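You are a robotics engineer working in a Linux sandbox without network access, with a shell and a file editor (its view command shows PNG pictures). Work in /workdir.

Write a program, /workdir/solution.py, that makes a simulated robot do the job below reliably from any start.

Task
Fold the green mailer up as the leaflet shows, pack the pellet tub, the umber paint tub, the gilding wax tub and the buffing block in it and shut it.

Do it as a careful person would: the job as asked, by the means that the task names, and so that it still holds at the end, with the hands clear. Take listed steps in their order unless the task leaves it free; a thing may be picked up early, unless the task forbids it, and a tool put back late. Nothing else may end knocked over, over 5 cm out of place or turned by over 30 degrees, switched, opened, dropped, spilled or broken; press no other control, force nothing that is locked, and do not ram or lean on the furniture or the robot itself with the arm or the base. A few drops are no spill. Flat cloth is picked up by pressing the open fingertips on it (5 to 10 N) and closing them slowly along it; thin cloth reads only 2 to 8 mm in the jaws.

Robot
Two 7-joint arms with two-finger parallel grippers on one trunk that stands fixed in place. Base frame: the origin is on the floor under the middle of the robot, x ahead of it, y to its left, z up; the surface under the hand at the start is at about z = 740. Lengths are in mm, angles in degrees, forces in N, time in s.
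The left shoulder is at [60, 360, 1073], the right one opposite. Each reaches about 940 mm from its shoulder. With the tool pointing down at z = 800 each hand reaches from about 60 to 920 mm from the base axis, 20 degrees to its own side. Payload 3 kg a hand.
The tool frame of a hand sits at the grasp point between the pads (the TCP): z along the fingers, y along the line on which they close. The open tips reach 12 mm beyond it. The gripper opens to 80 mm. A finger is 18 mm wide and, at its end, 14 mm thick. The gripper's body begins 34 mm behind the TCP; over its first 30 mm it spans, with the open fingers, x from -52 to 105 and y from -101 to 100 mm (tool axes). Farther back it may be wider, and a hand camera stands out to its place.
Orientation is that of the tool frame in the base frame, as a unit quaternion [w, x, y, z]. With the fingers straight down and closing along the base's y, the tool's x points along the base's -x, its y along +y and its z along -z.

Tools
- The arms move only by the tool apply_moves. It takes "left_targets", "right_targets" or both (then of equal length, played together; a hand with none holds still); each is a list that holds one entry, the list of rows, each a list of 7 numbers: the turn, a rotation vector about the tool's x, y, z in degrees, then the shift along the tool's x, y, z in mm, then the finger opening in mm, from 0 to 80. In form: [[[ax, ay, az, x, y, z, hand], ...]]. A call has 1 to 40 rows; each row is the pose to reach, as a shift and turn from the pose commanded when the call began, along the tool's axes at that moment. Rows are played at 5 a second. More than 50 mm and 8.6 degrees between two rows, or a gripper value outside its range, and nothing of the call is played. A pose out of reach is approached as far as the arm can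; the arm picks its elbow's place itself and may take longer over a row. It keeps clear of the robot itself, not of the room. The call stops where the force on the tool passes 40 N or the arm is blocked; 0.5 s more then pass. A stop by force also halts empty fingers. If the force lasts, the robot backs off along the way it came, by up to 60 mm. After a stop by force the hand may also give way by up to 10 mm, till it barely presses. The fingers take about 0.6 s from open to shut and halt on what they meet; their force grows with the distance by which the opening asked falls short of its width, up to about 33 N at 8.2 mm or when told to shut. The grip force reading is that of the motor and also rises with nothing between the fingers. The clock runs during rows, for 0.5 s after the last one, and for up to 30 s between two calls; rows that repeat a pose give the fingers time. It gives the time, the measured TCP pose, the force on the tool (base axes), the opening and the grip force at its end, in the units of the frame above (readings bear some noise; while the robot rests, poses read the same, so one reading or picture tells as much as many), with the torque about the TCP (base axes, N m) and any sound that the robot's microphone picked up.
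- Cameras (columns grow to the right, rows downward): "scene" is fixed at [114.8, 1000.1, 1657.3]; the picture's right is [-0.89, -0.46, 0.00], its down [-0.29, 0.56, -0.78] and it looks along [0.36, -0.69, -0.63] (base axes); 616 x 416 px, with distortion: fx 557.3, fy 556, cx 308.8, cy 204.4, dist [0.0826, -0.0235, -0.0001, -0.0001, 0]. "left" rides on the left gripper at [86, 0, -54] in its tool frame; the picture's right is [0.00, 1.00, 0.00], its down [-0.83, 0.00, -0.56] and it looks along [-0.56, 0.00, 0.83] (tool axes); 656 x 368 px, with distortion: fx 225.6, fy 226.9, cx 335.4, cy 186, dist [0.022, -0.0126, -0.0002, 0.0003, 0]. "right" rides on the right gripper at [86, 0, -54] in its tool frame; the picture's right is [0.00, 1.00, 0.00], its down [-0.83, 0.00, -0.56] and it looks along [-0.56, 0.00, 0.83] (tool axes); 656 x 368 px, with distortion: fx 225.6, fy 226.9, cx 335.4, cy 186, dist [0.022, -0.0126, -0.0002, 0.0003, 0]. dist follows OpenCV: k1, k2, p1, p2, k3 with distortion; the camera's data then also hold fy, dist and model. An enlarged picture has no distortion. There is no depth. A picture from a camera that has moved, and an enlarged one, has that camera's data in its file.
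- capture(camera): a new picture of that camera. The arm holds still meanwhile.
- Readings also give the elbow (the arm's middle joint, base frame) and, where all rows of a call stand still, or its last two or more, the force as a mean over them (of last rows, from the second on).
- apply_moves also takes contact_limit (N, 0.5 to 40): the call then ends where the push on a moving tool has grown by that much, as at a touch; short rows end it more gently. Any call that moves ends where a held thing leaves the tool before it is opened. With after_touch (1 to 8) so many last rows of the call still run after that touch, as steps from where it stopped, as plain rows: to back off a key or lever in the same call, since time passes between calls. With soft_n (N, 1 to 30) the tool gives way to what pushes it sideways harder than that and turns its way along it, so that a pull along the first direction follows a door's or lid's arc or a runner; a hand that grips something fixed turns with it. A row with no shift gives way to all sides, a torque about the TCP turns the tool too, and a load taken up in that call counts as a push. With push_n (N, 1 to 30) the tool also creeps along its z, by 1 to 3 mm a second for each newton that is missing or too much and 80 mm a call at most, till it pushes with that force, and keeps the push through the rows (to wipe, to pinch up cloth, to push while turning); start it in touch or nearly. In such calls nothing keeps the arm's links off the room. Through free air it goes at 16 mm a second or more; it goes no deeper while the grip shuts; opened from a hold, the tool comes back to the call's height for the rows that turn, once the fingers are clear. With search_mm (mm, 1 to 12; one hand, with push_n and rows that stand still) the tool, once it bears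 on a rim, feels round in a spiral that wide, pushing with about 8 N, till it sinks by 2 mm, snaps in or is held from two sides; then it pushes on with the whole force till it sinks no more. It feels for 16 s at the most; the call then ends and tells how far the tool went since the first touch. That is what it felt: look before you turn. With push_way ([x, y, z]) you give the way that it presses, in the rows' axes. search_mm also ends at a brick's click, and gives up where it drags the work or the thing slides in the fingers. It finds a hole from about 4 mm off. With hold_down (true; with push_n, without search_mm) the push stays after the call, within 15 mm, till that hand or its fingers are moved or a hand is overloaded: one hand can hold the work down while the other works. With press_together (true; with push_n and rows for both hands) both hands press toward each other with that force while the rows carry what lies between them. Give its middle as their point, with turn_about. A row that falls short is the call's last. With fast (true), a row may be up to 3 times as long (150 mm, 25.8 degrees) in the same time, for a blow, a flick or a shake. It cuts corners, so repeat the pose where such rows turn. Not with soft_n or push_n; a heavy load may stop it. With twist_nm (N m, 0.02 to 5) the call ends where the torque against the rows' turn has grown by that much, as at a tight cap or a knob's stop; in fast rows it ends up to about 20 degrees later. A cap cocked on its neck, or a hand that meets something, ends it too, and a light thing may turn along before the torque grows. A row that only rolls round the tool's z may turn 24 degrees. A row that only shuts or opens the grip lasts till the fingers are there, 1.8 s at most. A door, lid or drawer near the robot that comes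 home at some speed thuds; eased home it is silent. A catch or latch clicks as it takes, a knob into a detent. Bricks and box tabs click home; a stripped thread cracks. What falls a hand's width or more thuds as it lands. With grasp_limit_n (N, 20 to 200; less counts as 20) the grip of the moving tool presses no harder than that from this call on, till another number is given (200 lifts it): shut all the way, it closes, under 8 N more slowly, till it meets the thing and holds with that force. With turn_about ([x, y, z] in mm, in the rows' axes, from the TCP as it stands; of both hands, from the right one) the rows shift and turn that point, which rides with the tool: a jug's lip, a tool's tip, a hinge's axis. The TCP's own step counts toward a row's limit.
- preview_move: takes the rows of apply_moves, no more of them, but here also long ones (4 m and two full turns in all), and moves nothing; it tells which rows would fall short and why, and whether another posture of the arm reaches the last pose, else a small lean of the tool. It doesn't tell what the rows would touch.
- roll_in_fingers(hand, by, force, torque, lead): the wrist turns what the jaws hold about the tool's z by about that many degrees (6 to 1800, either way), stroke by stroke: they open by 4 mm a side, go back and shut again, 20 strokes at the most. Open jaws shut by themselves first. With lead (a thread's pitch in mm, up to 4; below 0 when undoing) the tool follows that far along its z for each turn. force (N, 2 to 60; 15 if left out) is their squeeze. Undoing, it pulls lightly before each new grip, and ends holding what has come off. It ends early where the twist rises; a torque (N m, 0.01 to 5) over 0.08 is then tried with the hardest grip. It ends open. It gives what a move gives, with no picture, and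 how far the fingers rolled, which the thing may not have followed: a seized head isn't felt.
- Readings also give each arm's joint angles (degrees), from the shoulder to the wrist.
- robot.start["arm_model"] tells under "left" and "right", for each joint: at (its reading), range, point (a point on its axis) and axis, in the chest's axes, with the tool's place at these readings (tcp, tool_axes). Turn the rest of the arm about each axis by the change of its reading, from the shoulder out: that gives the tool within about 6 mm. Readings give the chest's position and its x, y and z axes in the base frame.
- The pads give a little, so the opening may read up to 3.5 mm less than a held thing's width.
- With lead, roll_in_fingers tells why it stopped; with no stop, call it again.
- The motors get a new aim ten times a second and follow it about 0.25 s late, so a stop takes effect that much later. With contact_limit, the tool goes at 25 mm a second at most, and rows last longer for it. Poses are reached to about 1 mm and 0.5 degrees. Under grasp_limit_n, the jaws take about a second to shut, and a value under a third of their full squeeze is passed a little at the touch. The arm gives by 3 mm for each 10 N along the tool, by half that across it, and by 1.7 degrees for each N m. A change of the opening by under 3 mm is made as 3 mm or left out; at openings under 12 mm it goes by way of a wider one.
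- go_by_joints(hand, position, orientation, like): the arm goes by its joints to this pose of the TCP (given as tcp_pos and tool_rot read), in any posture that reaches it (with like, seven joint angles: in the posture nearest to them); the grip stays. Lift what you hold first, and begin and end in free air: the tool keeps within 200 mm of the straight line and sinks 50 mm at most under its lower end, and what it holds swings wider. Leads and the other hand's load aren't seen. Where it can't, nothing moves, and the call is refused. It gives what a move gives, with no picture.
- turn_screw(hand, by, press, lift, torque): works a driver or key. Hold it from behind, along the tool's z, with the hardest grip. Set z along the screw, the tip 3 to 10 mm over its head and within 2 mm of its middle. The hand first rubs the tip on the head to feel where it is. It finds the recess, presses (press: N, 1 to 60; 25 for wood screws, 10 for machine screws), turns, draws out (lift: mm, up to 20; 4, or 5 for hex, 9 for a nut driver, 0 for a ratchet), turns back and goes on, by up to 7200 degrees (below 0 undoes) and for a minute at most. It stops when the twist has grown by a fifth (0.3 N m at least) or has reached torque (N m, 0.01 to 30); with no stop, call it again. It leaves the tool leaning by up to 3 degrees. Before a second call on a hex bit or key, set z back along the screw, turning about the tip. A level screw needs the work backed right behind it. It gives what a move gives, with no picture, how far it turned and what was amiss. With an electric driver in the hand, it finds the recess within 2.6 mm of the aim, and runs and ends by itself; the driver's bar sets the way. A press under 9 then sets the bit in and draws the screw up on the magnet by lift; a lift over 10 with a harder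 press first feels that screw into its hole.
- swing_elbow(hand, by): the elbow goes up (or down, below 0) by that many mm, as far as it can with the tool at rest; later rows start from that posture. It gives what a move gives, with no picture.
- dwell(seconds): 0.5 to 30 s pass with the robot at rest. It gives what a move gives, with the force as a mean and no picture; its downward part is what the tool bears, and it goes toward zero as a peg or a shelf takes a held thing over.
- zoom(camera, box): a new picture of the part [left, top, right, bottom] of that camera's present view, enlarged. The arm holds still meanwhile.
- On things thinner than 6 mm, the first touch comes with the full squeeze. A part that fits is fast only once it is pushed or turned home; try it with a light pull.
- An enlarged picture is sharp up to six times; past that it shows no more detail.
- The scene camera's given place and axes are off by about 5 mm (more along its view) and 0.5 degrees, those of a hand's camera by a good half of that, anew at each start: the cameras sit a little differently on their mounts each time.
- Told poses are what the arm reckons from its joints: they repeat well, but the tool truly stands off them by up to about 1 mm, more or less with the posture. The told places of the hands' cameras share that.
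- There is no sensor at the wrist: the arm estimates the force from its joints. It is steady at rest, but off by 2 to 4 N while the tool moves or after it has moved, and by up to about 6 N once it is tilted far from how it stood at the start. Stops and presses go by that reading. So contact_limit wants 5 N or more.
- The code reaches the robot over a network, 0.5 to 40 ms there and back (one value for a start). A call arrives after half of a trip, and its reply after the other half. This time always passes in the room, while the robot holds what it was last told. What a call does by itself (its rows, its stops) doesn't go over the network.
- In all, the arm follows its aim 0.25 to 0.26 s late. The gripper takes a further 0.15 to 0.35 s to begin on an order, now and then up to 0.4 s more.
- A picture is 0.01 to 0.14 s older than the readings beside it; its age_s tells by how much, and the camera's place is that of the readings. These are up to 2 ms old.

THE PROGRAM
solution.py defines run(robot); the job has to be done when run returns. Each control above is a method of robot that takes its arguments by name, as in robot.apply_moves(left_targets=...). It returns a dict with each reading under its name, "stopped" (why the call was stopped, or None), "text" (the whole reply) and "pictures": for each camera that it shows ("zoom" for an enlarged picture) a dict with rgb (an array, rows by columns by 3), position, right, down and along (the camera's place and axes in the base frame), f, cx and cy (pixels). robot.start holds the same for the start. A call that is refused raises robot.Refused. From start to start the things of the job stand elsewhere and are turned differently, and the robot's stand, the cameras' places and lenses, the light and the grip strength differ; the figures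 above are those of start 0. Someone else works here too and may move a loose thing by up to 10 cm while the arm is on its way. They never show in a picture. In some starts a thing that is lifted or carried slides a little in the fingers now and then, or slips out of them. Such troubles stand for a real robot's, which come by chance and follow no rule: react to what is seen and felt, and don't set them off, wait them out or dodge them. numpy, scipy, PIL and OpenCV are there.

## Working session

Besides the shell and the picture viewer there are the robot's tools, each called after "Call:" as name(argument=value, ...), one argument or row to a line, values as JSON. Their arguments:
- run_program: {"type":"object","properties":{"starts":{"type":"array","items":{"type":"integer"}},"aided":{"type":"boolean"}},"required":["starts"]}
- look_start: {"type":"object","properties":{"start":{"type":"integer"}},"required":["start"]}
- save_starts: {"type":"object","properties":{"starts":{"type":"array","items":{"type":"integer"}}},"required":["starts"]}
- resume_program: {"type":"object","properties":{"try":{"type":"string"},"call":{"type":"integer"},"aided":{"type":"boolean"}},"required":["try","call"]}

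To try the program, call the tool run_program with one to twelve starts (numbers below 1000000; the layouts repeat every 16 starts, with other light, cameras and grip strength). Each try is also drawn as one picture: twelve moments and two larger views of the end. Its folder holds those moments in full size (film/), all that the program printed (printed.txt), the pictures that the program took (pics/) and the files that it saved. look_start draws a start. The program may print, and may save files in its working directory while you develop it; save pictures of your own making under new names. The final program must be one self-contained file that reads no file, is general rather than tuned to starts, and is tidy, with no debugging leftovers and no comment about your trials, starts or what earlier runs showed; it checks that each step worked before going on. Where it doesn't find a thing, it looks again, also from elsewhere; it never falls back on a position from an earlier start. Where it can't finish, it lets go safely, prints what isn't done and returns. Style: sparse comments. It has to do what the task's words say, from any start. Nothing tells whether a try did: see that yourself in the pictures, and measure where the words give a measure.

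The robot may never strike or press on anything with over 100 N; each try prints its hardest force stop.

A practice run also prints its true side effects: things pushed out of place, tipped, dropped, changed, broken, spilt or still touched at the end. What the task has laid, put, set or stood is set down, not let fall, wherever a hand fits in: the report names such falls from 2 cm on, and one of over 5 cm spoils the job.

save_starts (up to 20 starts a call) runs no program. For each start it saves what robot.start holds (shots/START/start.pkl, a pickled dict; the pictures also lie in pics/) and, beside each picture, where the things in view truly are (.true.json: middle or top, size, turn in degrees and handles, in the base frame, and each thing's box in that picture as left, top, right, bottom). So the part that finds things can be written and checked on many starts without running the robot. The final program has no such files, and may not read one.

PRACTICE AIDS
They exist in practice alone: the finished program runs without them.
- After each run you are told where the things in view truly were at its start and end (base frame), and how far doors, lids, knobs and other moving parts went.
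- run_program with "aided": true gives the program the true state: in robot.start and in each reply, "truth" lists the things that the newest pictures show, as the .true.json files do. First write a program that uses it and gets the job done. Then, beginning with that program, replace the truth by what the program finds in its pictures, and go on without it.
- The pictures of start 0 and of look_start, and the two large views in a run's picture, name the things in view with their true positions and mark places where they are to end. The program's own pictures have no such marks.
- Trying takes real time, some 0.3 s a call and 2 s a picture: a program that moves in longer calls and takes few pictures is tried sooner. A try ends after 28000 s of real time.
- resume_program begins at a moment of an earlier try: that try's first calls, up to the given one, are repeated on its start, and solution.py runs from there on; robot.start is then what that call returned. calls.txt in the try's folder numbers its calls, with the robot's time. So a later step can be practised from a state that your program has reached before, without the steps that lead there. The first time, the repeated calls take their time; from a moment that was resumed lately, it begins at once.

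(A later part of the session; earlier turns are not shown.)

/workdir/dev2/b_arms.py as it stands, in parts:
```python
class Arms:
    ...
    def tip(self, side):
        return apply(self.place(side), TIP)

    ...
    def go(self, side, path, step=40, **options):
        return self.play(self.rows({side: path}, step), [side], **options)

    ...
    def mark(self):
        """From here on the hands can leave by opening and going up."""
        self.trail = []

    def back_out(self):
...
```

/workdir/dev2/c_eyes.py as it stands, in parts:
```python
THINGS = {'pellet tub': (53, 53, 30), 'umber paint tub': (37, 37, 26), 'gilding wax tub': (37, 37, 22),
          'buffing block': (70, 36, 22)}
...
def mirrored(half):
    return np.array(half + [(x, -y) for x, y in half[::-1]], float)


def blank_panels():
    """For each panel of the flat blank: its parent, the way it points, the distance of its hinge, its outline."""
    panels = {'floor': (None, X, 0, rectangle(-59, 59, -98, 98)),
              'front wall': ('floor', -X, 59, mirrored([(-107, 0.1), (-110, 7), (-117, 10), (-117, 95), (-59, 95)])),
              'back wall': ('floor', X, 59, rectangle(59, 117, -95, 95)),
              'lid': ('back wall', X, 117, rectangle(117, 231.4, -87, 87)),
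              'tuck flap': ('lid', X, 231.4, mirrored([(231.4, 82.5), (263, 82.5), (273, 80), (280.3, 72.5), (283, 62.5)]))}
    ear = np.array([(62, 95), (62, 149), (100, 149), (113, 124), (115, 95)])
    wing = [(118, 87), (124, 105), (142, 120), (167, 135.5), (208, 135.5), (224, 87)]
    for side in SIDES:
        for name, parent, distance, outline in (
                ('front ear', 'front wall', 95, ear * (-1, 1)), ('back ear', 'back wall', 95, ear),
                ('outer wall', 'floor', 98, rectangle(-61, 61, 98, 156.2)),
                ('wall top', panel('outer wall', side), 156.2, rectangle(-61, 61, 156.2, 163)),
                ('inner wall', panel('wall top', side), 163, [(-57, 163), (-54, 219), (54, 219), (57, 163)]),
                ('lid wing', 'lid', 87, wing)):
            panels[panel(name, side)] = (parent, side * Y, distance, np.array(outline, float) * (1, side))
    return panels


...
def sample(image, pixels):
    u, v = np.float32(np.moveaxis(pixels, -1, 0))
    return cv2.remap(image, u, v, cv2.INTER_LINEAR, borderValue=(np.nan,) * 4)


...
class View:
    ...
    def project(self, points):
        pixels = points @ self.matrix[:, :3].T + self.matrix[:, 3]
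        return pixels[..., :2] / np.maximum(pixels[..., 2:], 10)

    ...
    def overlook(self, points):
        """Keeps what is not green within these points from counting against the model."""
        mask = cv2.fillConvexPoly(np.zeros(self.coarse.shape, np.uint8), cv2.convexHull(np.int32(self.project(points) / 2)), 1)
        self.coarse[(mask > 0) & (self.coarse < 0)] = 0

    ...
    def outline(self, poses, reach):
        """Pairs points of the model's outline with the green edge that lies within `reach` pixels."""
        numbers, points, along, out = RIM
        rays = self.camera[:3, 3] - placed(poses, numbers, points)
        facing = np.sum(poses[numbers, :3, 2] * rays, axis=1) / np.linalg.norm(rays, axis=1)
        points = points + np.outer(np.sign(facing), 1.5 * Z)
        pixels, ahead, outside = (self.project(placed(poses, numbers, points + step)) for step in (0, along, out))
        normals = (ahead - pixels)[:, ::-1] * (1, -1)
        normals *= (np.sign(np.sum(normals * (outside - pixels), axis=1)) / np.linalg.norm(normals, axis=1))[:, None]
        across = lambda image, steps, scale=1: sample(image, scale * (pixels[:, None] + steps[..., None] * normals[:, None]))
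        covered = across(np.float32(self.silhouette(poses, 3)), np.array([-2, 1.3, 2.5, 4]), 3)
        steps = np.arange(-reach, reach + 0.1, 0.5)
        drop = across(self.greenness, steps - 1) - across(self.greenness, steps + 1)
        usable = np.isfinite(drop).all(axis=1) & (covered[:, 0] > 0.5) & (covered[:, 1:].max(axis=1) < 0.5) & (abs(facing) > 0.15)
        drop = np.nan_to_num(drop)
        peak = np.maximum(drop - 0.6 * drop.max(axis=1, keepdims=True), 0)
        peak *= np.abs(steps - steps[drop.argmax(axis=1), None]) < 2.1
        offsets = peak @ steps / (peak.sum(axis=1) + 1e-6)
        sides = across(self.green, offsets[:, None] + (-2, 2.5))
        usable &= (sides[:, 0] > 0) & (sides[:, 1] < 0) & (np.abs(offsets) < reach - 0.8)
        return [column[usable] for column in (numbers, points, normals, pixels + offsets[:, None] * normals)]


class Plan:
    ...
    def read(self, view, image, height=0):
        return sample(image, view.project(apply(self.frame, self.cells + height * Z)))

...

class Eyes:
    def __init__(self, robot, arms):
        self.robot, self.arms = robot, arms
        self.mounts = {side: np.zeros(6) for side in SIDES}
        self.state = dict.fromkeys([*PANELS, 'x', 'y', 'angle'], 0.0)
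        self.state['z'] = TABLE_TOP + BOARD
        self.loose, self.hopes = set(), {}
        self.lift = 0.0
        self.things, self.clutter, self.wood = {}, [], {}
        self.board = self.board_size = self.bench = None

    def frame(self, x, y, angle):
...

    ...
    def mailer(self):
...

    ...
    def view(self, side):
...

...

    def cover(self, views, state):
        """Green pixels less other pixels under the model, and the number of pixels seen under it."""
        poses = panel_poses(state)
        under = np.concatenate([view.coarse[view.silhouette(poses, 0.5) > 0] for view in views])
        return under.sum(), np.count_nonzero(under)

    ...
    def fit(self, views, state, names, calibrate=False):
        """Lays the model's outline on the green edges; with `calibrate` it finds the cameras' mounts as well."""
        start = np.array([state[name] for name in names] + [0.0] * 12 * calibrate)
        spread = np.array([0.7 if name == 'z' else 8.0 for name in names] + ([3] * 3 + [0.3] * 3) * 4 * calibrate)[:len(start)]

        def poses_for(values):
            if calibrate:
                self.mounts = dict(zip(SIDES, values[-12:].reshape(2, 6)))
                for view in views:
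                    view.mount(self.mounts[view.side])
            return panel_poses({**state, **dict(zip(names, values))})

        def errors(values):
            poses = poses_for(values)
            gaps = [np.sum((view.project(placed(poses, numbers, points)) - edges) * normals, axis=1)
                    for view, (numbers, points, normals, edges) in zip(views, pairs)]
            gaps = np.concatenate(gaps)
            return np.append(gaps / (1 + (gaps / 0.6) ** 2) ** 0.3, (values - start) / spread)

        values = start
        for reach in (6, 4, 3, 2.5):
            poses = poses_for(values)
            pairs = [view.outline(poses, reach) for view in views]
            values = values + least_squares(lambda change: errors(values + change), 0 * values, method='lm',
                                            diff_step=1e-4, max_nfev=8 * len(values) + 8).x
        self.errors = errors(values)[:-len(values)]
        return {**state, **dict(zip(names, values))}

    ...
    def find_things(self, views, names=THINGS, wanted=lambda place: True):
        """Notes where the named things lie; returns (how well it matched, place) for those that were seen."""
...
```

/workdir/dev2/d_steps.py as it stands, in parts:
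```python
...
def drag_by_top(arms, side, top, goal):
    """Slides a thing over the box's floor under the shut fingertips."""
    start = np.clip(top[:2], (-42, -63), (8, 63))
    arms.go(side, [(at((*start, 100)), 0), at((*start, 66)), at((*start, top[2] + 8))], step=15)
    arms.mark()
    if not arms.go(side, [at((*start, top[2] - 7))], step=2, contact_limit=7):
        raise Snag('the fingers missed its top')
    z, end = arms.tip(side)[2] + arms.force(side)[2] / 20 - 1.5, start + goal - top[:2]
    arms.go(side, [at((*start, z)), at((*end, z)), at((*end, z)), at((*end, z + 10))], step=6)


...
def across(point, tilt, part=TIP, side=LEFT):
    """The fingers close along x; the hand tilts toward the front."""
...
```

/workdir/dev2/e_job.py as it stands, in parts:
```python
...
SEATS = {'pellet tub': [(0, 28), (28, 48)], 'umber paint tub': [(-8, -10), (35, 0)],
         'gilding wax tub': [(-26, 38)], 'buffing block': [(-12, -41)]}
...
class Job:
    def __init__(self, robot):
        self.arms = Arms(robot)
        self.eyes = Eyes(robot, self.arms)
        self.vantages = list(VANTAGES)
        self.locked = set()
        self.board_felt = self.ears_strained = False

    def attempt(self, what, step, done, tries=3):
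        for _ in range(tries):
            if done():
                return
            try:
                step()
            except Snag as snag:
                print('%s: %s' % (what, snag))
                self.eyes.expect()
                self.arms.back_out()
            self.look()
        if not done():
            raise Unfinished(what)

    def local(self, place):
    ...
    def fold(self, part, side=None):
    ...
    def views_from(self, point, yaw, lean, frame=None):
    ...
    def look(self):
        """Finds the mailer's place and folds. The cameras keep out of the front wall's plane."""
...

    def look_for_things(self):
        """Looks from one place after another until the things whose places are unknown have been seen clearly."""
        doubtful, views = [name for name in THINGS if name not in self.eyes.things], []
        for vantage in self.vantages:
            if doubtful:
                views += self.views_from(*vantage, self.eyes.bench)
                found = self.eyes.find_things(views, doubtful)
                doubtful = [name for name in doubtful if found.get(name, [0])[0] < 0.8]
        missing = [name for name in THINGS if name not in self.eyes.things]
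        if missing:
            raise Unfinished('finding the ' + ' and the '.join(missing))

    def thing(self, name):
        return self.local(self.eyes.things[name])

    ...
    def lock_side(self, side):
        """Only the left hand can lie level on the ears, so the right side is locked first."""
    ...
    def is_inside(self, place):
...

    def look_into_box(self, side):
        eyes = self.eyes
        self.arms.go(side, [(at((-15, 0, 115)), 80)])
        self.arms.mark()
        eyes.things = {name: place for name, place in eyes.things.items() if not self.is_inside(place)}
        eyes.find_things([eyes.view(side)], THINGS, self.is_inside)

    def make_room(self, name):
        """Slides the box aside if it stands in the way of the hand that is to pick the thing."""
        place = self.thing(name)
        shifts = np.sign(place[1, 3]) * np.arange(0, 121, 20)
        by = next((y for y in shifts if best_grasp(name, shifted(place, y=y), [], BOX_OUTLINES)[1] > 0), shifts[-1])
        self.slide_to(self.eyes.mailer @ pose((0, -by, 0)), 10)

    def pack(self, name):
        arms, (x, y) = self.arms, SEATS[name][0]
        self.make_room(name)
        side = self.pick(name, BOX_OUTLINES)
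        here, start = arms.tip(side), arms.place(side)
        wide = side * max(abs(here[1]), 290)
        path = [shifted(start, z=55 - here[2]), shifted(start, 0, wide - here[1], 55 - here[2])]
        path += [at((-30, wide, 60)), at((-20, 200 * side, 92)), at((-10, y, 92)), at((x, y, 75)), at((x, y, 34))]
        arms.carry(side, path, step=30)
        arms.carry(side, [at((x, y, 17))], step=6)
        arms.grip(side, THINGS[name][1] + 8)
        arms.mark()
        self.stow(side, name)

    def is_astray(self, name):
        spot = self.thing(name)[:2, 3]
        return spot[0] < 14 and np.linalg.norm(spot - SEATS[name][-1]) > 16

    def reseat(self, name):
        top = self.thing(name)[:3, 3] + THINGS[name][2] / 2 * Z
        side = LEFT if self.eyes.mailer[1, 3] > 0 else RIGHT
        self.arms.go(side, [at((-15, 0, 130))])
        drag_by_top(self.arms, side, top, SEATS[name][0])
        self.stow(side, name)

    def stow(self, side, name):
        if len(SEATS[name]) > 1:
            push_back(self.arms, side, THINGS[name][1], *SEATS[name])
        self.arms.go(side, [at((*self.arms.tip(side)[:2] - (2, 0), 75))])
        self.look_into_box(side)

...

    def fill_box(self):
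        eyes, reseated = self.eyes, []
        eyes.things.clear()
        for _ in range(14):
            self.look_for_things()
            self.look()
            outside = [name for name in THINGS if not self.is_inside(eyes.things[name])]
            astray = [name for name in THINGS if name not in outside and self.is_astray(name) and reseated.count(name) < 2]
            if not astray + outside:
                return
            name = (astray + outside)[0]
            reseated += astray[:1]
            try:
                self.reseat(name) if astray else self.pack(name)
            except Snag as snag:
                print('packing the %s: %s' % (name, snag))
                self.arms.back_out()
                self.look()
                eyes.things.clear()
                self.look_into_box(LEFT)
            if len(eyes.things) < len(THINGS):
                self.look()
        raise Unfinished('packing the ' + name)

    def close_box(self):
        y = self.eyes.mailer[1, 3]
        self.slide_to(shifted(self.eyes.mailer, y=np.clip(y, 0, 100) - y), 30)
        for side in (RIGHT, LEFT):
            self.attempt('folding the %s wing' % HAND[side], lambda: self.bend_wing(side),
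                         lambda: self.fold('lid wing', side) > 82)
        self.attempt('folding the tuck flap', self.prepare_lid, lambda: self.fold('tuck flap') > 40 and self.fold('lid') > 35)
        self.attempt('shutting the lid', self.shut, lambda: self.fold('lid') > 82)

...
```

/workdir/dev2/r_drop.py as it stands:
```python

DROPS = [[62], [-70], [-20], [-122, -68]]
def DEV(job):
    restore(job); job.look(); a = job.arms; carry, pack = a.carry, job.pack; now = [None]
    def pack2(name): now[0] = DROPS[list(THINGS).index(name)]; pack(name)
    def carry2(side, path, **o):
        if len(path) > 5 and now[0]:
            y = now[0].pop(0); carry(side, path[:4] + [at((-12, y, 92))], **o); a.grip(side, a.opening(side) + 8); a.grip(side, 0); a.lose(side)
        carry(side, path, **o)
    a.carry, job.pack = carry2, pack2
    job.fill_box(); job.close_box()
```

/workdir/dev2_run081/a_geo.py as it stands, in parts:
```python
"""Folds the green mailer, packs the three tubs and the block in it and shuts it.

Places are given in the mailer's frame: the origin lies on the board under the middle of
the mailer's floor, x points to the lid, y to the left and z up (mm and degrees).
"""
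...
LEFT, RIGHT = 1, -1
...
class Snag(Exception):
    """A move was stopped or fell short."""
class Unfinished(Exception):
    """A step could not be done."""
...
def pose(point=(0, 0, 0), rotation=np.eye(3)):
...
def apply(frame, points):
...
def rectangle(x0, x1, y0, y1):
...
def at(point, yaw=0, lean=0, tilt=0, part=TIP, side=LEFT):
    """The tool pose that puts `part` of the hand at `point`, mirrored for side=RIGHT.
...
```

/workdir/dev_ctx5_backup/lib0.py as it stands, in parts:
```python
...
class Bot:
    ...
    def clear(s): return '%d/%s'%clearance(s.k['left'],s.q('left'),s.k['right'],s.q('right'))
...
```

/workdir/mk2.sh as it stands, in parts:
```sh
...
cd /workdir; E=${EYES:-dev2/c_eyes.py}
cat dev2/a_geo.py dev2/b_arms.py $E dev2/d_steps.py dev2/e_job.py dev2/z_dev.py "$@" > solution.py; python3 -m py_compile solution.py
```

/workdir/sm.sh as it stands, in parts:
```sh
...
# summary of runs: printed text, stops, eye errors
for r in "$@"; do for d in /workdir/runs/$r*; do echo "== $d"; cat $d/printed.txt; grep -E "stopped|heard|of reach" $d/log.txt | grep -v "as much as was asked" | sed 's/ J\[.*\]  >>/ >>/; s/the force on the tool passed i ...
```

```bash
cd /workdir && grep -v "look:\|EYE\|look_for\|back_out\|settle" runs/082_start36/log.txt | sed 's/the force on the tool passed its limit/F/; s/the force on the tool changed.*/touch/; s/ J\[.*\]//' | cut -c1-170 | sed -n '6,200p' | grep -v "pick:\|hover" | head -90
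```

```text
210 carry2:1574 M[0,1,1] y1 pel[126,240,29] l[125,239,25]F[0,0,-2]w53
211 carry2:1573 M[0,1,1] y1 pel[-11,62,95] l[-12,62,91]F[-1,0,1]w53
212 carry2:1573 M[0,1,1] y1 pel[-11,62,18] l[-12,62,91]F[1,-1,0]w61
213 carry2:1573 M[0,1,1] y1 l[-12,62,91]F[1,-1,0]w0
219 look_into_box:1355 M[0,1,1] y1 l[-15,0,114]F[1,0,1]w80
220 THINGS pel 0.89 [5.2,2.3,0.3]
226 THINGS pai 0.92 [2.0,-1.0,0.3] wax 0.88 [-3.3,0.8,0.3] buf 0.84 [-7.8,-1.6,0.3]
230 reseat:1388 M[0,1,1] y1 l[-16,1,129]F[-1,-1,0]w80
231 drag_by_top:942 M[3,-3,1] y1 LIW=86 LWT=93 l[-5,63,60]F[-2,-1,5]w30  >> stopped in row 10 (left hand): F at 51 N
232 drag_by_top:942 M[5,-10,1] y1 pel[-7,51,18] l[-3,64,60]F[-1,0,7]w10 r[-130,-180,330]F[1,2,0]w80  >> stopped in row 5 (left hand): F at 43 N
240 look_into_box:1355 M[1,2,1] y0 l[-16,0,114]F[-1,-1,0]w80
241 THINGS pel 0.88 [5.5,2.6,0.3]
247 THINGS pai 0.94 [2.3,-0.8,0.3] wax 0.86 [-3.0,1.1,0.3] buf 0.85 [-7.4,-1.7,0.3]
251 reseat:1388 M[1,2,1] y0 l[-15,0,130]F[1,1,2]w80
252 drag_by_top:942 M[3,-2,1] y0 l[-4,62,59]F[-2,0,6]w30  >> stopped in row 10 (left hand): F at 48 N
253 drag_by_top:942 M[4,-9,1] y0 pel[-8,52,18] l[-1,64,60]F[-2,1,7]w9 r[-130,-180,330]F[-1,1,0]w80  >> stopped in row 5 (left hand): F at 47 N
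260 look_into_box:1355 M[1,1,1] y-0 l[-14,0,115]F[-2,0,2]w80
261 THINGS pel 0.90 [0.2,-1.1,0.3]
268 THINGS pai 0.94 [0.6,-1.1,0.3] wax 0.87 [-3.3,0.9,0.3] buf 0.85 [-8.0,-1.8,0.3]
274 THINGS pai 0.96 [1.0,1.5,0.3]
278 carry2:1574 M[1,1,1] y-0 pai[54,-247,27] r[56,-246,26]F[1,0,-2]w36
279 carry2:1573 M[1,1,1] y-0 pai[-14,-70,93] r[-12,-70,92]F[2,0,-2]w36
280 carry2:1573 M[1,1,1] y-0 pai[-14,-70,16] r[-12,-70,92]F[0,1,0]w44
281 carry2:1573 M[1,1,1] y-0 r[-12,-70,92]F[0,1,0]w0
287 look_into_box:1355 M[1,1,1] y-0 l[-15,0,115]F[-1,-1,0]w80
288 THINGS pel 0.88 [0.2,-1.0,0.3] pai 0.95 [0.1,1.4,0.3]
294 THINGS wax 0.87 [-3.1,0.7,0.3] buf 0.84 [-8.3,-1.8,0.3]
298 reseat:1388 M[1,1,1] y0 l[-15,0,130]F[-1,-1,1]w80
299 drag_by_top:942 M[2,2,3] y0 t1 RIW=86 RWT=94 l[-11,-69,59]F[2,2,7]w31  >> stopped in row 10 (left hand): F at 44 N
300 drag_by_top:942 M[1,8,1] y0 pel[-11,68,18] pai[-12,-61,16] l[-11,-72,60]F[2,1,7]w10 r[-130,-180,330]F[0,1,-1]w80  >> stopped in row 6 (left hand): F at 44 N
308 look_into_box:1355 M[1,1,1] y1 l[-15,-1,115]F[-1,0,0]w80
309 THINGS pel 0.88 [0.8,-1.4,0.3] pai 0.95 [-0.2,1.0,0.3]
315 THINGS wax 0.87 [-3.6,1.0,0.3] buf 0.85 [-8.1,-1.8,0.3]
319 reseat:1388 M[1,1,1] y1 l[-15,-1,130]F[0,0,2]w80
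320 drag_by_top:942 M[2,1,3] y1 t1 l[-11,-68,59]F[0,2,5]w26  >> stopped in row 10 (left hand): F at 44 N
321 drag_by_top:942 M[3,9,1] y1 pel[-10,70,18] pai[-11,-61,16] l[-9,-72,60]F[1,1,6]w0 r[-130,-180,330]F[0,1,-1]w80  >> stopped in row 6 (left hand): F at 47 N
328 look_into_box:1355 M[1,1,1] y1 l[-14,1,114]F[-1,2,1]w80
329 THINGS pel 0.88 [1.1,-0.6,0.3] pai 0.96 [0.6,0.6,0.3]
335 THINGS wax 0.88 [-3.2,0.6,0.3] buf 0.84 [-8.3,-1.5,0.3]
340 THINGS wax 0.91 [2.1,-0.5,0.3]
344 carry2:1574 M[1,0,1] y1 wax[43,-434,15] r[46,-434,16]F[1,2,-2]w36
345 carry2:1573 M[1,0,1] y1 wax[-14,-20,91] r[-11,-21,92]F[-1,0,-1]w36
346 carry2:1573 M[1,0,1] y1 wax[-15,-20,14] r[-13,-20,91]F[-1,1,-2]w44
347 carry2:1573 M[1,0,1] y1 r[-13,-20,91]F[-1,1,-2]w0
353 look_into_box:1355 M[1,1,1] y1 l[-15,1,114]F[0,-1,2]w80
354 THINGS pel 0.89 [5.4,2.6,0.3] pai 0.95 [0.4,0.9,0.3] wax 0.94 [-0.8,1.4,0.3]
360 THINGS buf 0.84 [-7.9,-1.8,0.3]
364 reseat:1388 M[1,1,1] y1 l[-15,1,128]F[1,1,1]w80
365 drag_by_top:942 M[1,1,1] y1 l[-16,-17,32]F[0,0,1]w30
366 drag_by_top:944 M[1,1,1] y1 l[-15,-18,25]F[0,-1,1]w0  >> stopped in row 7 (left hand): touch
367 drag_by_top:947 M[-1,17,1] y-0 wax[-24,36,14] pel[-13,79,18] pai[-15,-54,16] l[-26,39,33]F[1,-2,0]w0
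368 stow:1395 M[-1,17,1] y-0 l[-28,39,75]F[0,-2,0]w0
369 look_into_box:1355 M[-1,17,1] y-0 l[-15,1,115]F[-1,1,1]w80
370 THINGS pel 0.94 [1.1,0.4,0.3] pai 0.94 [0.3,1.8,0.3] wax 0.93 [-0.5,0.9,0.3]
374 reseat:1388 M[1,1,1] y0 l[-15,1,128]F[-1,-1,-1]w80
375 drag_by_top:942 M[1,1,1] y0 wax[-23,16,14] pel[-11,59,18] l[-22,21,33]F[-2,-1,5]w30
376 drag_by_top:944 M[1,0,1] y0 wax[-23,10,14] pel[-11,53,18] l[-22,21,33]F[0,0,1]w4  >> stopped in row 2 (left hand): touch
377 drag_by_top:947 M[1,2,1] y0 pel[-13,64,18] l[-26,38,41]F[0,-1,-1]w0
378 stow:1395 M[1,2,1] y0 l[-28,38,75]F[1,-1,1]w0
379 look_into_box:1355 M[1,2,1] y0 l[-15,1,115]F[0,0,1]w80
380 THINGS pel 0.93 [1.3,0.4,0.3] pai 0.96 [-0.1,2.0,0.3] wax 0.97 [0.2,1.9,0.3]
385 THINGS buf 0.94 [1.5,-0.3,0.3]
389 carry2:1574 M[1,1,1] y0 buf[214,-310,24] r[215,-311,26]F[-1,0,-3]w36
390 carry2:1573 M[1,1,1] y0 buf[-13,-122,90] r[-13,-122,92]F[0,-2,-3]w36
391 carry2:1573 M[1,1,1] y0 buf[-13,-122,11] r[-12,-123,92]F[0,0,-1]w44
392 carry2:1573 M[1,1,1] y0 r[-12,-123,92]F[0,0,-1]w0
399 look_into_box:1355 M[1,1,1] y0 l[-14,0,114]F[0,0,2]w80
400 THINGS pel 0.93 [1.8,-0.0,0.3] pai 0.96 [0.4,1.6,0.3] wax 0.98 [0.7,1.5,0.3]
406 THINGS buf 0.88 [1.2,0.3,0.3]
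410 pinch_front_wall:752 M[0,0,2] y0 r[-59,-30,35]F[0,1,-1]w3
411 carry2:1574 M[0,101,2] y0 wax[-25,105,14] pel[-14,163,18] pai[-14,30,16] r[-60,70,35]F[-1,0,-1]w3
412 slide_box:768 M[0,101,1] y0 r[-59,70,35]F[0,0,-1]w44
413 slide_box:769 M[0,101,1] y0 r[-66,70,106]F[1,0,-2]w44
418 THINGS buf 0.95 [1.5,0.5,0.3]
422 carry2:1574 M[1,1,1] y1 buf[-9,-221,26] r[-9,-221,27]F[1,1,-2]w36
423 carry2:1573 M[1,1,1] y1 buf[-12,-68,91] r[-12,-68,92]F[-2,1,-1]w36
424 carry2:1573 M[1,1,1] y1 buf[-17,-70,40] r[-12,-68,92]F[-1,1,-2]w44
425 carry2:1573 M[1,1,1] y1 r[-12,-68,92]F[-1,2,-2]w0
431 look_into_box:1355 M[0,1,1] y1 l[-14,0,115]F[1,0,1]w80
432 THINGS pel 0.93 [1.5,-0.5,0.3] wax 0.98 [0.3,1.3,0.3] buf 0.84 [18.2,-14.3,-25.7]
438 THINGS 
441 THINGS 
445 THINGS 
449 THINGS 
452 THINGS 
```

```bash
cd /workdir && python3 - <<'E'
def sub(f,*pairs):
    s=open(f).read()
    for a,b in pairs:
        assert s.count(a)==1,(f,a,s.count(a))
        s=s.replace(a,b)
    open(f,'w').write(s)
sub('dev2/d_steps.py',
('''    arms.go(side, [(at((*start, 100)), 0), at((*start, 66)), at((*start, top[2] + 8))], step=15)
    arms.mark()
    if not arms.go(side, [at((*start, top[2] - 7))], step=2, contact_limit=7):
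        raise Snag('the fingers missed its top')
''','''    arms.go(side, [at((-15, 0, 130))] + [(at((*start, 90)), 0)] * 6 + [at((*start, 66))], grasp_limit_n=200)
    arms.mark()
    arms.go(side, [at((*start, top[2] + 8))], step=5, contact_limit=15)
    if not arms.go(side, [at((*start, top[2] - 7))], step=2, contact_limit=7) or arms.tip(side)[2] > top[2] + 6:
        raise Snag('the fingers missed its top')
'''))
s=open('dev2/e_job.py').read()
sub('dev2/e_job.py',
("        self.locked = set()\n","        self.locked, self.packed = set(), {}\n"),
(s[s.index("    def look_for_things"):s.index("    def thing(self")],'''    def unseen(self):
        return [name for name in THINGS if name not in self.eyes.things and name not in self.packed]

    def look_for_things(self):
        """Looks from one place after another until the things whose places are unknown have been seen clearly."""
        doubtful, views = self.unseen(), []
        for vantage in self.vantages:
            if doubtful:
                views += self.views_from(*vantage, self.eyes.bench)
                found = self.eyes.find_things(views, doubtful)
                doubtful = [name for name in doubtful if found.get(name, [0])[0] < 0.8]
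        if self.unseen():
            raise Unfinished('finding the ' + ' and the '.join(self.unseen()))

'''),
(s[s.index("    def look_into_box"):s.index("    def make_room")],'''    def note_packed(self):
        for name in [name for name, place in self.eyes.things.items() if self.is_inside(place)]:
            self.packed[name] = self.local(self.eyes.things.pop(name))[:3, 3]

    def look_into_box(self, side):
        self.arms.go(side, [(at((-15, 0, 115)), 80)])
        self.arms.mark()
        self.eyes.find_things([self.eyes.view(side)], THINGS, self.is_inside)
        self.note_packed()

'''),
(s[s.index("    def is_astray"):s.index("    def stow")],'''    def reseat(self, name):
        side = LEFT if self.eyes.mailer[1, 3] > 0 else RIGHT
        drag_by_top(self.arms, side, self.packed[name] + THINGS[name][2] / 2 * Z, SEATS[name][0])
        self.stow(side, name)

'''),
(s[s.index("    def fill_box"):s.index("    def close_box")],'''    def fill_box(self):
        """A thing that fell into the box is slid to its seat, out of the way of the others and of the lid's flaps."""
        reseated = []
        self.eyes.things.clear()
        for _ in range(14):
            self.look_for_things()
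            self.look()
            self.note_packed()
            astray = [name for name, spot in self.packed.items() if reseated.count(name) < 2
                      and spot[0] < 14 and np.linalg.norm(spot[:2] - SEATS[name][-1]) > 16]
            names = astray + [name for name in THINGS if name not in self.packed]
            if not names:
                return
            reseated += astray[:1]
            try:
                (self.reseat if astray else self.pack)(names[0])
            except Snag as snag:
                print('packing the %s: %s' % (names[0], snag))
                self.arms.back_out()
                self.look()
                self.eyes.things.clear()
                self.look_into_box(LEFT)
            if self.unseen():
                self.look()
        raise Unfinished('packing the ' + ' and the '.join(names))

'''))
E
python3 res.py 081_start36 195 dev2/r_drop.py
```

```text
runs/081_start36 197 look
```

Call:
resume_program(
  try="081_start36",
  call=195,
  aided=true,
)

```text
start 36: the program ran to its end; ended at 870 s after 243 calls; force stops 0; side effects: kit buffer was dropped, not set down; buffing block was let fall 7 cm into its place; picture: runs/083_start36/film.png
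truly, at the start (base frame, mm): green mailer middle [530.0, 54.0, 750.0], turned -85.0 degrees; pellet tub middle [661.0, 312.0, 764.0], turned -17.0 degrees; green mailer inside top [534.0, 54.0, 752.0], turned -85.0 degrees; umber paint tub middle [527.0, -209.0, 762.0], turned -76.0 degrees; gilding wax tub middle [553.0, -365.0, 751.0], turned -49.0 degrees; buffing block middle [726.0, -233.0, 760.0], turned 176.0 degrees; green mailer left back ear middle [607.0, 182.0, 750.0], turned to 0.0 degrees (shut 90.0, open 0.0); green mailer back wall middle [618.0, 61.0, 750.0], turned to -0.0 degrees (shut 90.0, open 0.0); green mailer left outer wall middle [520.0, 181.0, 750.0], turned to 0.0 degrees (shut 90.0, open 0.0); packing board middle [641.0, 73.0, 744.0], turned -90.0 degrees; green mailer left lid wing middle [696.0, 176.0, 750.0], turned to 0.0 degrees (shut 90.0, open 0.0); green mailer left wall top middle [517.0, 213.0, 750.0], turned to -0.0 degrees (shut 90.0, open 0.0); green mailer lid middle [704.0, 68.0, 750.0], turned to -0.0 degrees (shut 90.0, open 0.0); green mailer left inner wall middle [514.0, 245.0, 750.0], turned to -0.0 degrees (shut 90.0, open 0.0); green mailer left front ear middle [434.0, 167.0, 750.0], turned to -0.0 degrees (shut 90.0, open 0.0); green mailer front wall middle [443.0, 47.0, 750.0], turned to 0.0 degrees (shut 90.0, open 0.0)
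truly, at the end (base frame, mm): green mailer left wall top middle [540.0, 191.0, 809.0], turned to 81.2 degrees (shut 90.0, open 0.0); green mailer right wall top middle [512.0, 3.0, 809.0], turned to 80.1 degrees (shut 90.0, open 0.0); green mailer left lid wing middle [539.0, 182.0, 785.0], turned to 94.1 degrees (shut 90.0, open 0.0); green mailer right lid wing middle [514.0, 13.0, 785.0], turned to 95.0 degrees (shut 90.0, open 0.0); green mailer left outer wall middle [541.0, 195.0, 780.0], turned to 89.6 degrees (shut 90.0, open 0.0); green mailer left inner wall middle [540.0, 188.0, 781.0], turned to 98.0 degrees (shut 90.0, open 0.0); green mailer right outer wall middle [512.0, 0.0, 780.0], turned to 89.6 degrees (shut 90.0, open 0.0); green mailer right inner wall middle [513.0, 7.0, 781.0], turned to 99.1 degrees (shut 90.0, open 0.0); green mailer lid middle [527.0, 97.0, 806.0], turned to 91.1 degrees (shut 90.0, open 0.0); green mailer front wall middle [468.0, 106.0, 779.0], turned to 89.3 degrees (shut 90.0, open 0.0); green mailer tuck flap middle [471.0, 106.0, 778.0], turned to 88.4 degrees (shut 90.0, open 0.0); green mailer back wall middle [584.0, 89.0, 780.0], turned to 91.1 degrees (shut 90.0, open 0.0)
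truly, parts that move: green mailer left back ear turns from 90 (shut) to 0 (open) degrees: 0 at the start, 0 to 89.5 on the way, 89.5 at the end; green mailer back wall turns from 90 (shut) to 0 (open) degrees: -0 at the start, -0 to 91.3 on the way, 91.1 at the end; green mailer left outer wall turns from 90 (shut) to 0 (open) degrees: 0 at the start, 0 to 90.4 on the way, 89.6 at the end; green mailer left lid wing turns from 90 (shut) to 0 (open) degrees: 0 at the start, 0 to 160.7 on the way, 94.1 at the end; green mailer left wall top turns from 90 (shut) to 0 (open) degrees: -0 at the start, -0 to 81.2 on the way, 81.2 at the end; green mailer lid turns from 90 (shut) to 0 (open) degrees: -0 at the start, -4.4 to 91.1 on the way, 91.1 at the end; green mailer left inner wall turns from 90 (shut) to 0 (open) degrees: -0 at the start, -0 to 98.5 on the way, 98 at the end; green mailer left front ear turns from 90 (shut) to 0 (open) degrees: -0 at the start, -0 to 89.5 on the way, 89.5 at the end
packing the pellet tub: it slipped out of the left hand
packing the umber paint tub: it slipped out of the right hand
packing the gilding wax tub: it slipped out of the right hand
packing the buffing block: it slipped out of the right hand
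packing the buffing block: it slipped out of the right hand
DONE
```

```bash
cd /workdir && grep "drag_by\|push_back\|look_into\|limit at\|shut_lid\|slide_box" runs/083_start36/log.txt | sed 's/the force on the tool passed its limit/F/; s/the force on the tool changed.*/touch/; s/ J\[.*\]//' | cut -c1-150 | head -70
```

```text
219 look_into_box:1361 M[0,0,1] y1 l[-16,1,114]F[0,0,0]w80
230 drag_by_top:942 M[1,1,1] y1 l[-13,62,65]F[1,-1,1]w0
231 drag_by_top:944 M[1,1,1] y1 l[-12,62,40]F[1,-1,2]w0
232 drag_by_top:945 M[1,1,1] y1 l[-12,62,33]F[1,-1,0]w0  >> stopped in row 7 (left hand): touch
233 drag_by_top:948 M[1,1,1] y1 pel[0,29,18] l[0,28,42]F[0,0,1]w0
234 push_back:936 M[3,2,1] y-0 pel[30,40,18] l[-11,48,17]F[1,-1,0]w24
236 look_into_box:1361 M[3,2,1] y-0 l[-15,0,115]F[0,-1,1]w80
255 look_into_box:1361 M[0,1,1] y-0 l[-16,-2,115]F[-1,-1,0]w80
266 drag_by_top:942 M[1,1,1] y-0 l[-15,-64,66]F[0,-1,1]w0
267 drag_by_top:944 M[1,1,1] y-0 l[-15,-65,37]F[0,-1,1]w0
268 drag_by_top:945 M[1,1,1] y-0 l[-15,-65,29]F[0,0,0]w0  >> stopped in row 8 (left hand): touch
269 drag_by_top:948 M[1,1,1] y-0 pai[-8,-8,16] l[-9,-4,37]F[1,-1,-2]w0
270 push_back:936 M[3,2,1] y-0 pel[33,45,18] pai[35,-1,16] l[3,1,18]F[0,0,0]w17
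272 look_into_box:1361 M[3,2,1] y-0 l[-16,1,115]F[1,-1,0]w80
291 look_into_box:1361 M[0,1,1] y1 l[-13,1,114]F[-1,-1,2]w80
304 drag_by_top:942 M[0,2,1] y1 l[-17,-20,66]F[0,-2,1]w0
305 drag_by_top:944 M[0,2,1] y1 l[-16,-19,33]F[0,-1,0]w0
306 drag_by_top:945 M[0,2,1] y1 l[-16,-20,25]F[2,0,0]w0  >> stopped in row 7 (left hand): touch
307 drag_by_top:948 M[0,2,1] y1 wax[-26,37,14] l[-26,38,34]F[0,-2,-2]w0
309 look_into_box:1361 M[0,2,1] y1 l[-16,0,115]F[0,0,0]w80
328 look_into_box:1361 M[0,1,1] y0 l[-15,0,115]F[1,0,2]w80
343 slide_box:768 M[1,80,1] y1 r[-59,50,36]F[2,0,-3]w44
344 slide_box:769 M[1,80,1] y1 r[-66,50,106]F[0,1,-1]w44
362 look_into_box:1361 M[1,2,1] y1 l[-16,0,115]F[0,0,0]w80
367 drag_by_top:942 M[1,1,1] y1 l[-10,-63,66]F[-1,0,-1]w0
368 drag_by_top:944 M[1,1,1] y1 l[-10,-63,33]F[0,-1,1]w0
369 drag_by_top:945 M[1,1,1] y1 l[-10,-62,25]F[-1,-1,1]w0  >> stopped in row 8 (left hand): touch
370 drag_by_top:948 M[1,1,1] y1 buf[-16,-48,14] l[-13,-38,33]F[0,-1,0]w0
372 look_into_box:1361 M[1,1,1] y1 l[-15,-1,115]F[0,-1,-2]w80
379 slide_box:768 M[3,-47,1] y-0 r[-57,-76,36]F[1,3,-1]w44
380 slide_box:769 M[3,-47,1] y-0 r[-63,-76,106]F[1,1,-4]w44
424 shut_lid:1050 M[0,1,1] y0 l[82,2,43]F[-1,-2,0]w0 r[-110,-119,220]F[0,1,-1]w60
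425 shut_lid:1052 M[0,1,1] y0 L=56 l[72,1,36]F[0,0,0]w0 r[-73,-9,129]F[0,-1,-1]w60
426 shut_lid:1053 M[0,2,1] y0 TF=116 r[-50,-9,85]F[-5,1,0]w60
427 shut_lid:1055 M[3,1,1] y0 L=68 TF=105 l[79,1,29]F[4,-1,6]w0 r[-57,-9,68]F[-3,1,0]w60
428 shut_lid:1056 M[2,1,1] y0 TF=103 r[-116,-9,78]F[2,-2,-1]w60
429 shut_lid:1058 M[2,1,1] y0 L=74 TF=101 l[81,1,23]F[-1,-1,4]w0
430 shut_lid:1058 M[0,1,1] y0 L=81 TF=98 l[83,1,20]F[0,-1,4]w0
431 shut_lid:1058 M[0,1,1] y0 L=87 TF=93 l[84,1,17]F[0,-2,3]w0
432 shut_lid:1058 M[0,1,1] y0 L=91 TF=88 l[85,1,15]F[-1,-2,6]w0
433 shut_lid:1062 M[0,1,1] y0
434 shut_lid:1064 M[0,1,1] y0 l[113,1,145]F[-1,-1,-1]w0 r[-110,-119,220]F[0,1,-1]w60
```

```bash
cd /workdir
cat > mkfinal.sh <<'E'
#!/bin/sh
cd /workdir && cat dev2/a_geo.py dev2/b_arms.py dev2/c_eyes.py dev2/d_steps.py dev2/e_job.py > solution.py
E
chmod +x mkfinal.sh; ./mkfinal.sh; wc solution.py; awk 'length>120{print FILENAME": "FNR": "length": "$0}' dev2/[a-e]_[gaesj]*.py | cut -c1-190; python3 - <<'E'
import ast,re,collections
s=open('/workdir/solution.py').read(); t=ast.parse(s)
words=collections.Counter(re.findall(r'[A-Za-z_]\w*',s))
for n in ast.walk(t):
    if isinstance(n,(ast.FunctionDef,ast.ClassDef)) and words[n.name]<2: print('unused',n.name)
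    if isinstance(n,ast.Name) and isinstance(n.ctx,ast.Store) and words[n.id]<2: print('unused',n.id)
    if isinstance(n,ast.Attribute) and isinstance(n.ctx,ast.Store) and len(re.findall(r'\.'+n.attr+r'\b',s))<2: print('unused attr',n.attr)
    if isinstance(n,ast.FunctionDef):
        body=ast.get_source_segment(s,n)
        for a in n.args.args:
            if len(re.findall(r'\b'+a.arg+r'\b',body))<2: print('unused arg',n.name,a.arg)
E
```

```text
 1487  8309 69752 solution.py
dev2/c_eyes.py: 24: 124:               'tuck flap': ('lid', X, 231.4, mirrored([(231.4, 82.5), (263, 82.5), (273, 80), (280.3, 72.5), (283, 62.5)]))}
dev2/c_eyes.py: 129: 129:             finger = [(x, sign * (opening / 2 + y), z) for x in (-16, 18) for y, z in ((-7, 17), (21, 17), (-7, -34), (34, -34))]
dev2/c_eyes.py: 153: 127:         mask = cv2.fillConvexPoly(np.zeros(self.coarse.shape, np.uint8), cv2.convexHull(np.int32(self.project(points) / 2)), 1)
dev2/c_eyes.py: 172: 125:         across = lambda image, steps, scale=1: sample(image, scale * (pixels[:, None] + steps[..., None] * normals[:, None]))
dev2/c_eyes.py: 176: 130:         usable = np.isfinite(drop).all(axis=1) & (covered[:, 0] > 0.5) & (covered[:, 1:].max(axis=1) < 0.5) & (abs(facing) > 0.15)
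dev2/c_eyes.py: 260: 127:         spread = np.array([0.7 if name == 'z' else 8.0 for name in names] + ([3] * 3 + [0.3] * 3) * 4 * calibrate)[:len(start)]
dev2/c_eyes.py: 324: 128:             view.overlook(apply(self.frame(hoped['x'], hoped['y'], hoped['angle']) @ pose(59 * Z), rectangle(-56, 56, -90, 90)))
dev2/d_steps.py: 244: 126:     arms.go(side, [over] + [(over, 0.45 * width)] * 3 + [behind, at((end, goal[1], 18)), at((end - 6, goal[1], 18))], step=12)
dev2/e_job.py: 27: 123:     steps = [np.linspace(a, b, int(np.abs((b - a) / (8, 8, 3)).max()) + 1, endpoint=False) for a, b in zip(legs, legs[1:])]
dev2/e_job.py: 369: 122:             self.attempt('locking the %s wall' % HAND[side], lambda: self.lock_side(side), lambda: side in self.locked, 5)
dev2/e_job.py: 403: 126:         self.attempt('folding the tuck flap', self.prepare_lid, lambda: self.fold('tuck flap') > 40 and self.fold('lid') > 35)
unused run
unused arg cover self
unused attr errors
```

```bash
cd /workdir && python3 - <<'E'
def sub(f,*pairs):
    s=open(f).read()
    for a,b in pairs:
        assert s.count(a)==1,(f,a,s.count(a))
        s=s.replace(a,b)
    open(f,'w').write(s)
sub('dev2/c_eyes.py',
('''    panels = {'floor': (None, X, 0''','''    front = mirrored([(-107, 0.1), (-110, 7), (-117, 10), (-117, 95), (-59, 95)])
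    tuck = mirrored([(231.4, 82.5), (263, 82.5), (273, 80), (280.3, 72.5), (283, 62.5)])
    panels = {'floor': (None, X, 0'''),
("('floor', -X, 59, mirrored([(-107, 0.1), (-110, 7), (-117, 10), (-117, 95), (-59, 95)])),","('floor', -X, 59, front),"),
("('lid', X, 231.4, mirrored([(231.4, 82.5), (263, 82.5), (273, 80), (280.3, 72.5), (283, 62.5)]))}","('lid', X, 231.4, tuck)}"),
("            finger = [(x, sign * (opening / 2 + y), z) for x in (-16, 18) for y, z in ((-7, 17), (21, 17), (-7, -34), (34, -34))]\n",
 "            finger = [(x, sign * (opening / 2 + y), z) for x in (-16, 18)\n                      for y, z in ((-7, 17), (21, 17), (-7, -34), (34, -34))]\n"),
("        mask = cv2.fillConvexPoly(np.zeros(self.coarse.shape, np.uint8), cv2.convexHull(np.int32(self.project(points) / 2)), 1)\n",
 "        hull = cv2.convexHull(np.int32(self.project(points) / 2))\n        mask = cv2.fillConvexPoly(np.zeros(self.coarse.shape, np.uint8), hull, 1)\n"),
("        across = lambda image, steps, scale=1: sample(image, scale * (pixels[:, None] + steps[..., None] * normals[:, None]))\n",
 "\n        def beside(image, steps, scale=1):\n            return sample(image, scale * (pixels[:, None] + steps[..., None] * normals[:, None]))\n\n"),
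("covered = across(","covered = beside("),
("drop = across(self.greenness, steps - 1) - across(self.greenness, steps + 1)","drop = beside(self.greenness, steps - 1) - beside(self.greenness, steps + 1)"),
("sides = across(","sides = beside("),
("        usable = np.isfinite(drop).all(axis=1) & (covered[:, 0] > 0.5) & (covered[:, 1:].max(axis=1) < 0.5) & (abs(facing) > 0.15)\n",
 "        usable = np.isfinite(drop).all(axis=1) & (abs(facing) > 0.15)\n        usable &= (covered[:, 0] > 0.5) & (covered[:, 1:].max(axis=1) < 0.5)\n"),
("        spread = np.array([0.7 if name == 'z' else 8.0 for name in names] + ([3] * 3 + [0.3] * 3) * 4 * calibrate)[:len(start)]\n",
 "        spread = np.array([0.7 if name == 'z' else 8.0 for name in names] + ([3] * 3 + [0.3] * 3) * 2 * calibrate)\n"),
("        self.errors = errors(values)[:-len(values)]\n","        poses_for(values)\n"),
('''        for view in views:
            view.overlook(apply(self.frame(hoped['x'], hoped['y'], hoped['angle']) @ pose(59 * Z), rectangle(-56, 56, -90, 90)))
''','''        mouth = self.frame(hoped['x'], hoped['y'], hoped['angle']) @ pose(59 * Z)
        for view in views:
            view.overlook(apply(mouth, rectangle(-56, 56, -90, 90)))
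'''),
('''    def cover(self, views, state):''','''    @staticmethod
    def cover(views, state):'''),
('''class Eyes:
''','''class Eyes:
    """Keeps track of the mailer's place and folds, the board and the things, all in the base frame."""

'''))
sub('dev2/d_steps.py',
("    arms.go(side, [over] + [(over, 0.45 * width)] * 3 + [behind, at((end, goal[1], 18)), at((end - 6, goal[1], 18))], step=12)\n",
 "    shove = [behind, at((end, goal[1], 18)), at((end - 6, goal[1], 18))]\n    arms.go(side, [over] + [(over, 0.45 * width)] * 3 + shove, step=12)\n"))
sub('dev2/e_job.py',
("    steps = [np.linspace(a, b, int(np.abs((b - a) / (8, 8, 3)).max()) + 1, endpoint=False) for a, b in zip(legs, legs[1:])]\n",
 "    steps = [np.linspace(a, b, int(np.abs((b - a) / (8, 8, 3)).max()) + 1, endpoint=False)\n             for a, b in zip(legs, legs[1:])]\n"),
("lambda: self.lock_side(side), lambda: side in self.locked, 5)","lambda: self.lock_side(side),\n                         lambda: side in self.locked, 5)"),
("self.prepare_lid, lambda: self.fold('tuck flap') > 40","self.prepare_lid,\n                     lambda: self.fold('tuck flap') > 40"),
("        path += [at((-30, wide, 60)), at((-20, 200 * side, 92)), at((-10, y, 92)), at((x, y, 75)), at((x, y, 34))]\n",
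 "        path += map(at, [(-30, wide, 60), (-20, 200 * side, 92), (-10, y, 92), (x, y, 75), (x, y, 34)])\n"),
('''    def attempt(self, what, step, done, tries=3):
''','''    def attempt(self, what, step, done, tries=3):
        """Repeats a step until a new look shows that it is done."""
'''))
sub('dev2/a_geo.py',('''"""Folds the green mailer, packs the three tubs and the block in it and shuts it.

''','''"""Folds the green mailer, packs the three tubs and the block in it and shuts it.

Card springs back, so each crease is bent past its angle and held there for some seconds.
'''))
E
./mkfinal.sh; python3 -c "import solution; print('ok')"; cd dev2; python3 x8.py 081_start22 081_start7 | cut -c1-40; sed -n '/^class Job/,$p' ../solution.py | sed -n '228,330p'
```

```text
ok
081 6 front 301 edge 280 h0.0 1 6 11 16 
081 7 front 395 edge 380 h-1.4 20 23 25 
        if first and self.ears_strained:
            self.ears_strained = False
            return self.fold_side(LEFT, EARS)
        self.ears_strained = True
        curled = self.fold('wall top', side) + self.fold('inner wall', side) > 70
        held = self.right_end_walls() if first else pinch_front_wall(arms, -side, -60 * side)
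        self.eyes.expect({panel(part, side): 55 for part in ('outer wall', 'wall top', 'inner wall')})
        roll_side_wall(arms, side, curled)
        if click_side_wall(arms, side):
            self.locked.add(side)
            self.eyes.expect({'back wall': 89})
            self.eyes.fix({'front wall': 89.5, **{panel(part, side): angle for part, angle in LOCKED.items()}})
        arms.go(side, [(at((-2, 95, z), side=side), 30) for z in (22, 95)], step=25)
        arms.mark()
        if first:
            arms.go(side, [at((-40, 220, 200), -30, side=side)])
            leave_level(arms)
        else:
            let_go(arms, -side, held)

    def is_inside(self, place):
        return np.all(np.abs(self.local(place)[:2, 3]) < (56, 88))

    def note_packed(self):
        for name in [name for name, place in self.eyes.things.items() if self.is_inside(place)]:
            self.packed[name] = self.local(self.eyes.things.pop(name))[:3, 3]

    def look_into_box(self, side):
        self.arms.go(side, [(at((-15, 0, 115)), 80)])
        self.arms.mark()
        self.eyes.find_things([self.eyes.view(side)], THINGS, self.is_inside)
        self.note_packed()

    def make_room(self, name):
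        """Slides the box aside if it stands in the way of the hand that is to pick the thing."""
        place = self.thing(name)
        shifts = np.sign(place[1, 3]) * np.arange(0, 121, 20)
        by = next((y for y in shifts if best_grasp(name, shifted(place, y=y), [], BOX_OUTLINES)[1] > 0), shifts[-1])
        self.slide_to(self.eyes.mailer @ pose((0, -by, 0)), 10)

    def pack(self, name):
        arms, (x, y) = self.arms, SEATS[name][0]
        self.make_room(name)
        side = self.pick(name, BOX_OUTLINES)
        here, start = arms.tip(side), arms.place(side)
        wide = side * max(abs(here[1]), 290)
        path = [shifted(start, z=55 - here[2]), shifted(start, 0, wide - here[1], 55 - here[2])]
        path += map(at, [(-30, wide, 60), (-20, 200 * side, 92), (-10, y, 92), (x, y, 75), (x, y, 34)])
        arms.carry(side, path, step=30)
        arms.carry(side, [at((x, y, 17))], step=6)
        arms.grip(side, THINGS[name][1] + 8)
        arms.mark()
        self.stow(side, name)

    def reseat(self, name):
        side = LEFT if self.eyes.mailer[1, 3] > 0 else RIGHT
        drag_by_top(self.arms, side, self.packed[name] + THINGS[name][2] / 2 * Z, SEATS[name][0])
        self.stow(side, name)

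    def stow(self, side, name):
        if len(SEATS[name]) > 1:
            push_back(self.arms, side, THINGS[name][1], *SEATS[name])
        self.arms.go(side, [at((*self.arms.tip(side)[:2] - (2, 0), 75))])
        self.look_into_box(side)

    def tuck_x(self):
        return self.eyes.point_of('tuck flap', (258, 0, 1.5))[0]

    def bend_wing(self, side):
        self.eyes.expect({panel('lid wing', side): 95})
        fold_wing(self.arms, side, self.tuck_x())

    def prepare_lid(self):
        self.eyes.expect({'tuck flap': 62, 'lid': 50})
        hold_box(self.arms)
        if self.fold('tuck flap') < 40:
            crease_tuck(self.arms, self.tuck_x())
        lower_lid(self.arms)
        leave_level(self.arms)

    def shut(self):
        self.eyes.expect({'tuck flap': 88, 'lid': 91})
        shut_lid(self.arms)

    def lay_out(self):
        self.survey()
        self.clear_the_way()
        self.look()
        self.attempt('sliding the blank to the table edge', self.place_blank, self.blank_is_placed, 6)

    def fold_box(self):
        self.attempt('raising the front wall', self.raise_front, lambda: self.fold('front wall') > 58, 7)
        self.attempt('raising the back wall', self.raise_back, lambda: self.fold('back wall') > 58)
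        self.slide_to(self.eyes.bench @ pose((self.way_back(), 0, 0)), 9)
        for side in SIDES:
            self.attempt('folding the %s ears' % HAND[side], lambda: self.fold_side(side, self.loose_ears(side)),
                         lambda: not self.loose_ears(side))
        for side in (RIGHT, LEFT):
            self.attempt('raising the %s wall' % HAND[side], lambda: self.lift_side(side),
                         lambda: self.fold('outer wall', side) > 30)
            self.attempt('locking the %s wall' % HAND[side], lambda: self.lock_side(side),
                         lambda: side in self.locked, 5)
```

```bash
cd /workdir && ./mkfinal.sh && wc -l solution.py && md5sum solution.py && ls runs | tail -5
```

```text
1505 solution.py
78e51d290af213973f69837582d37e60  solution.py
081_start64
081_start7
081_start8
082_start36
083_start36
```

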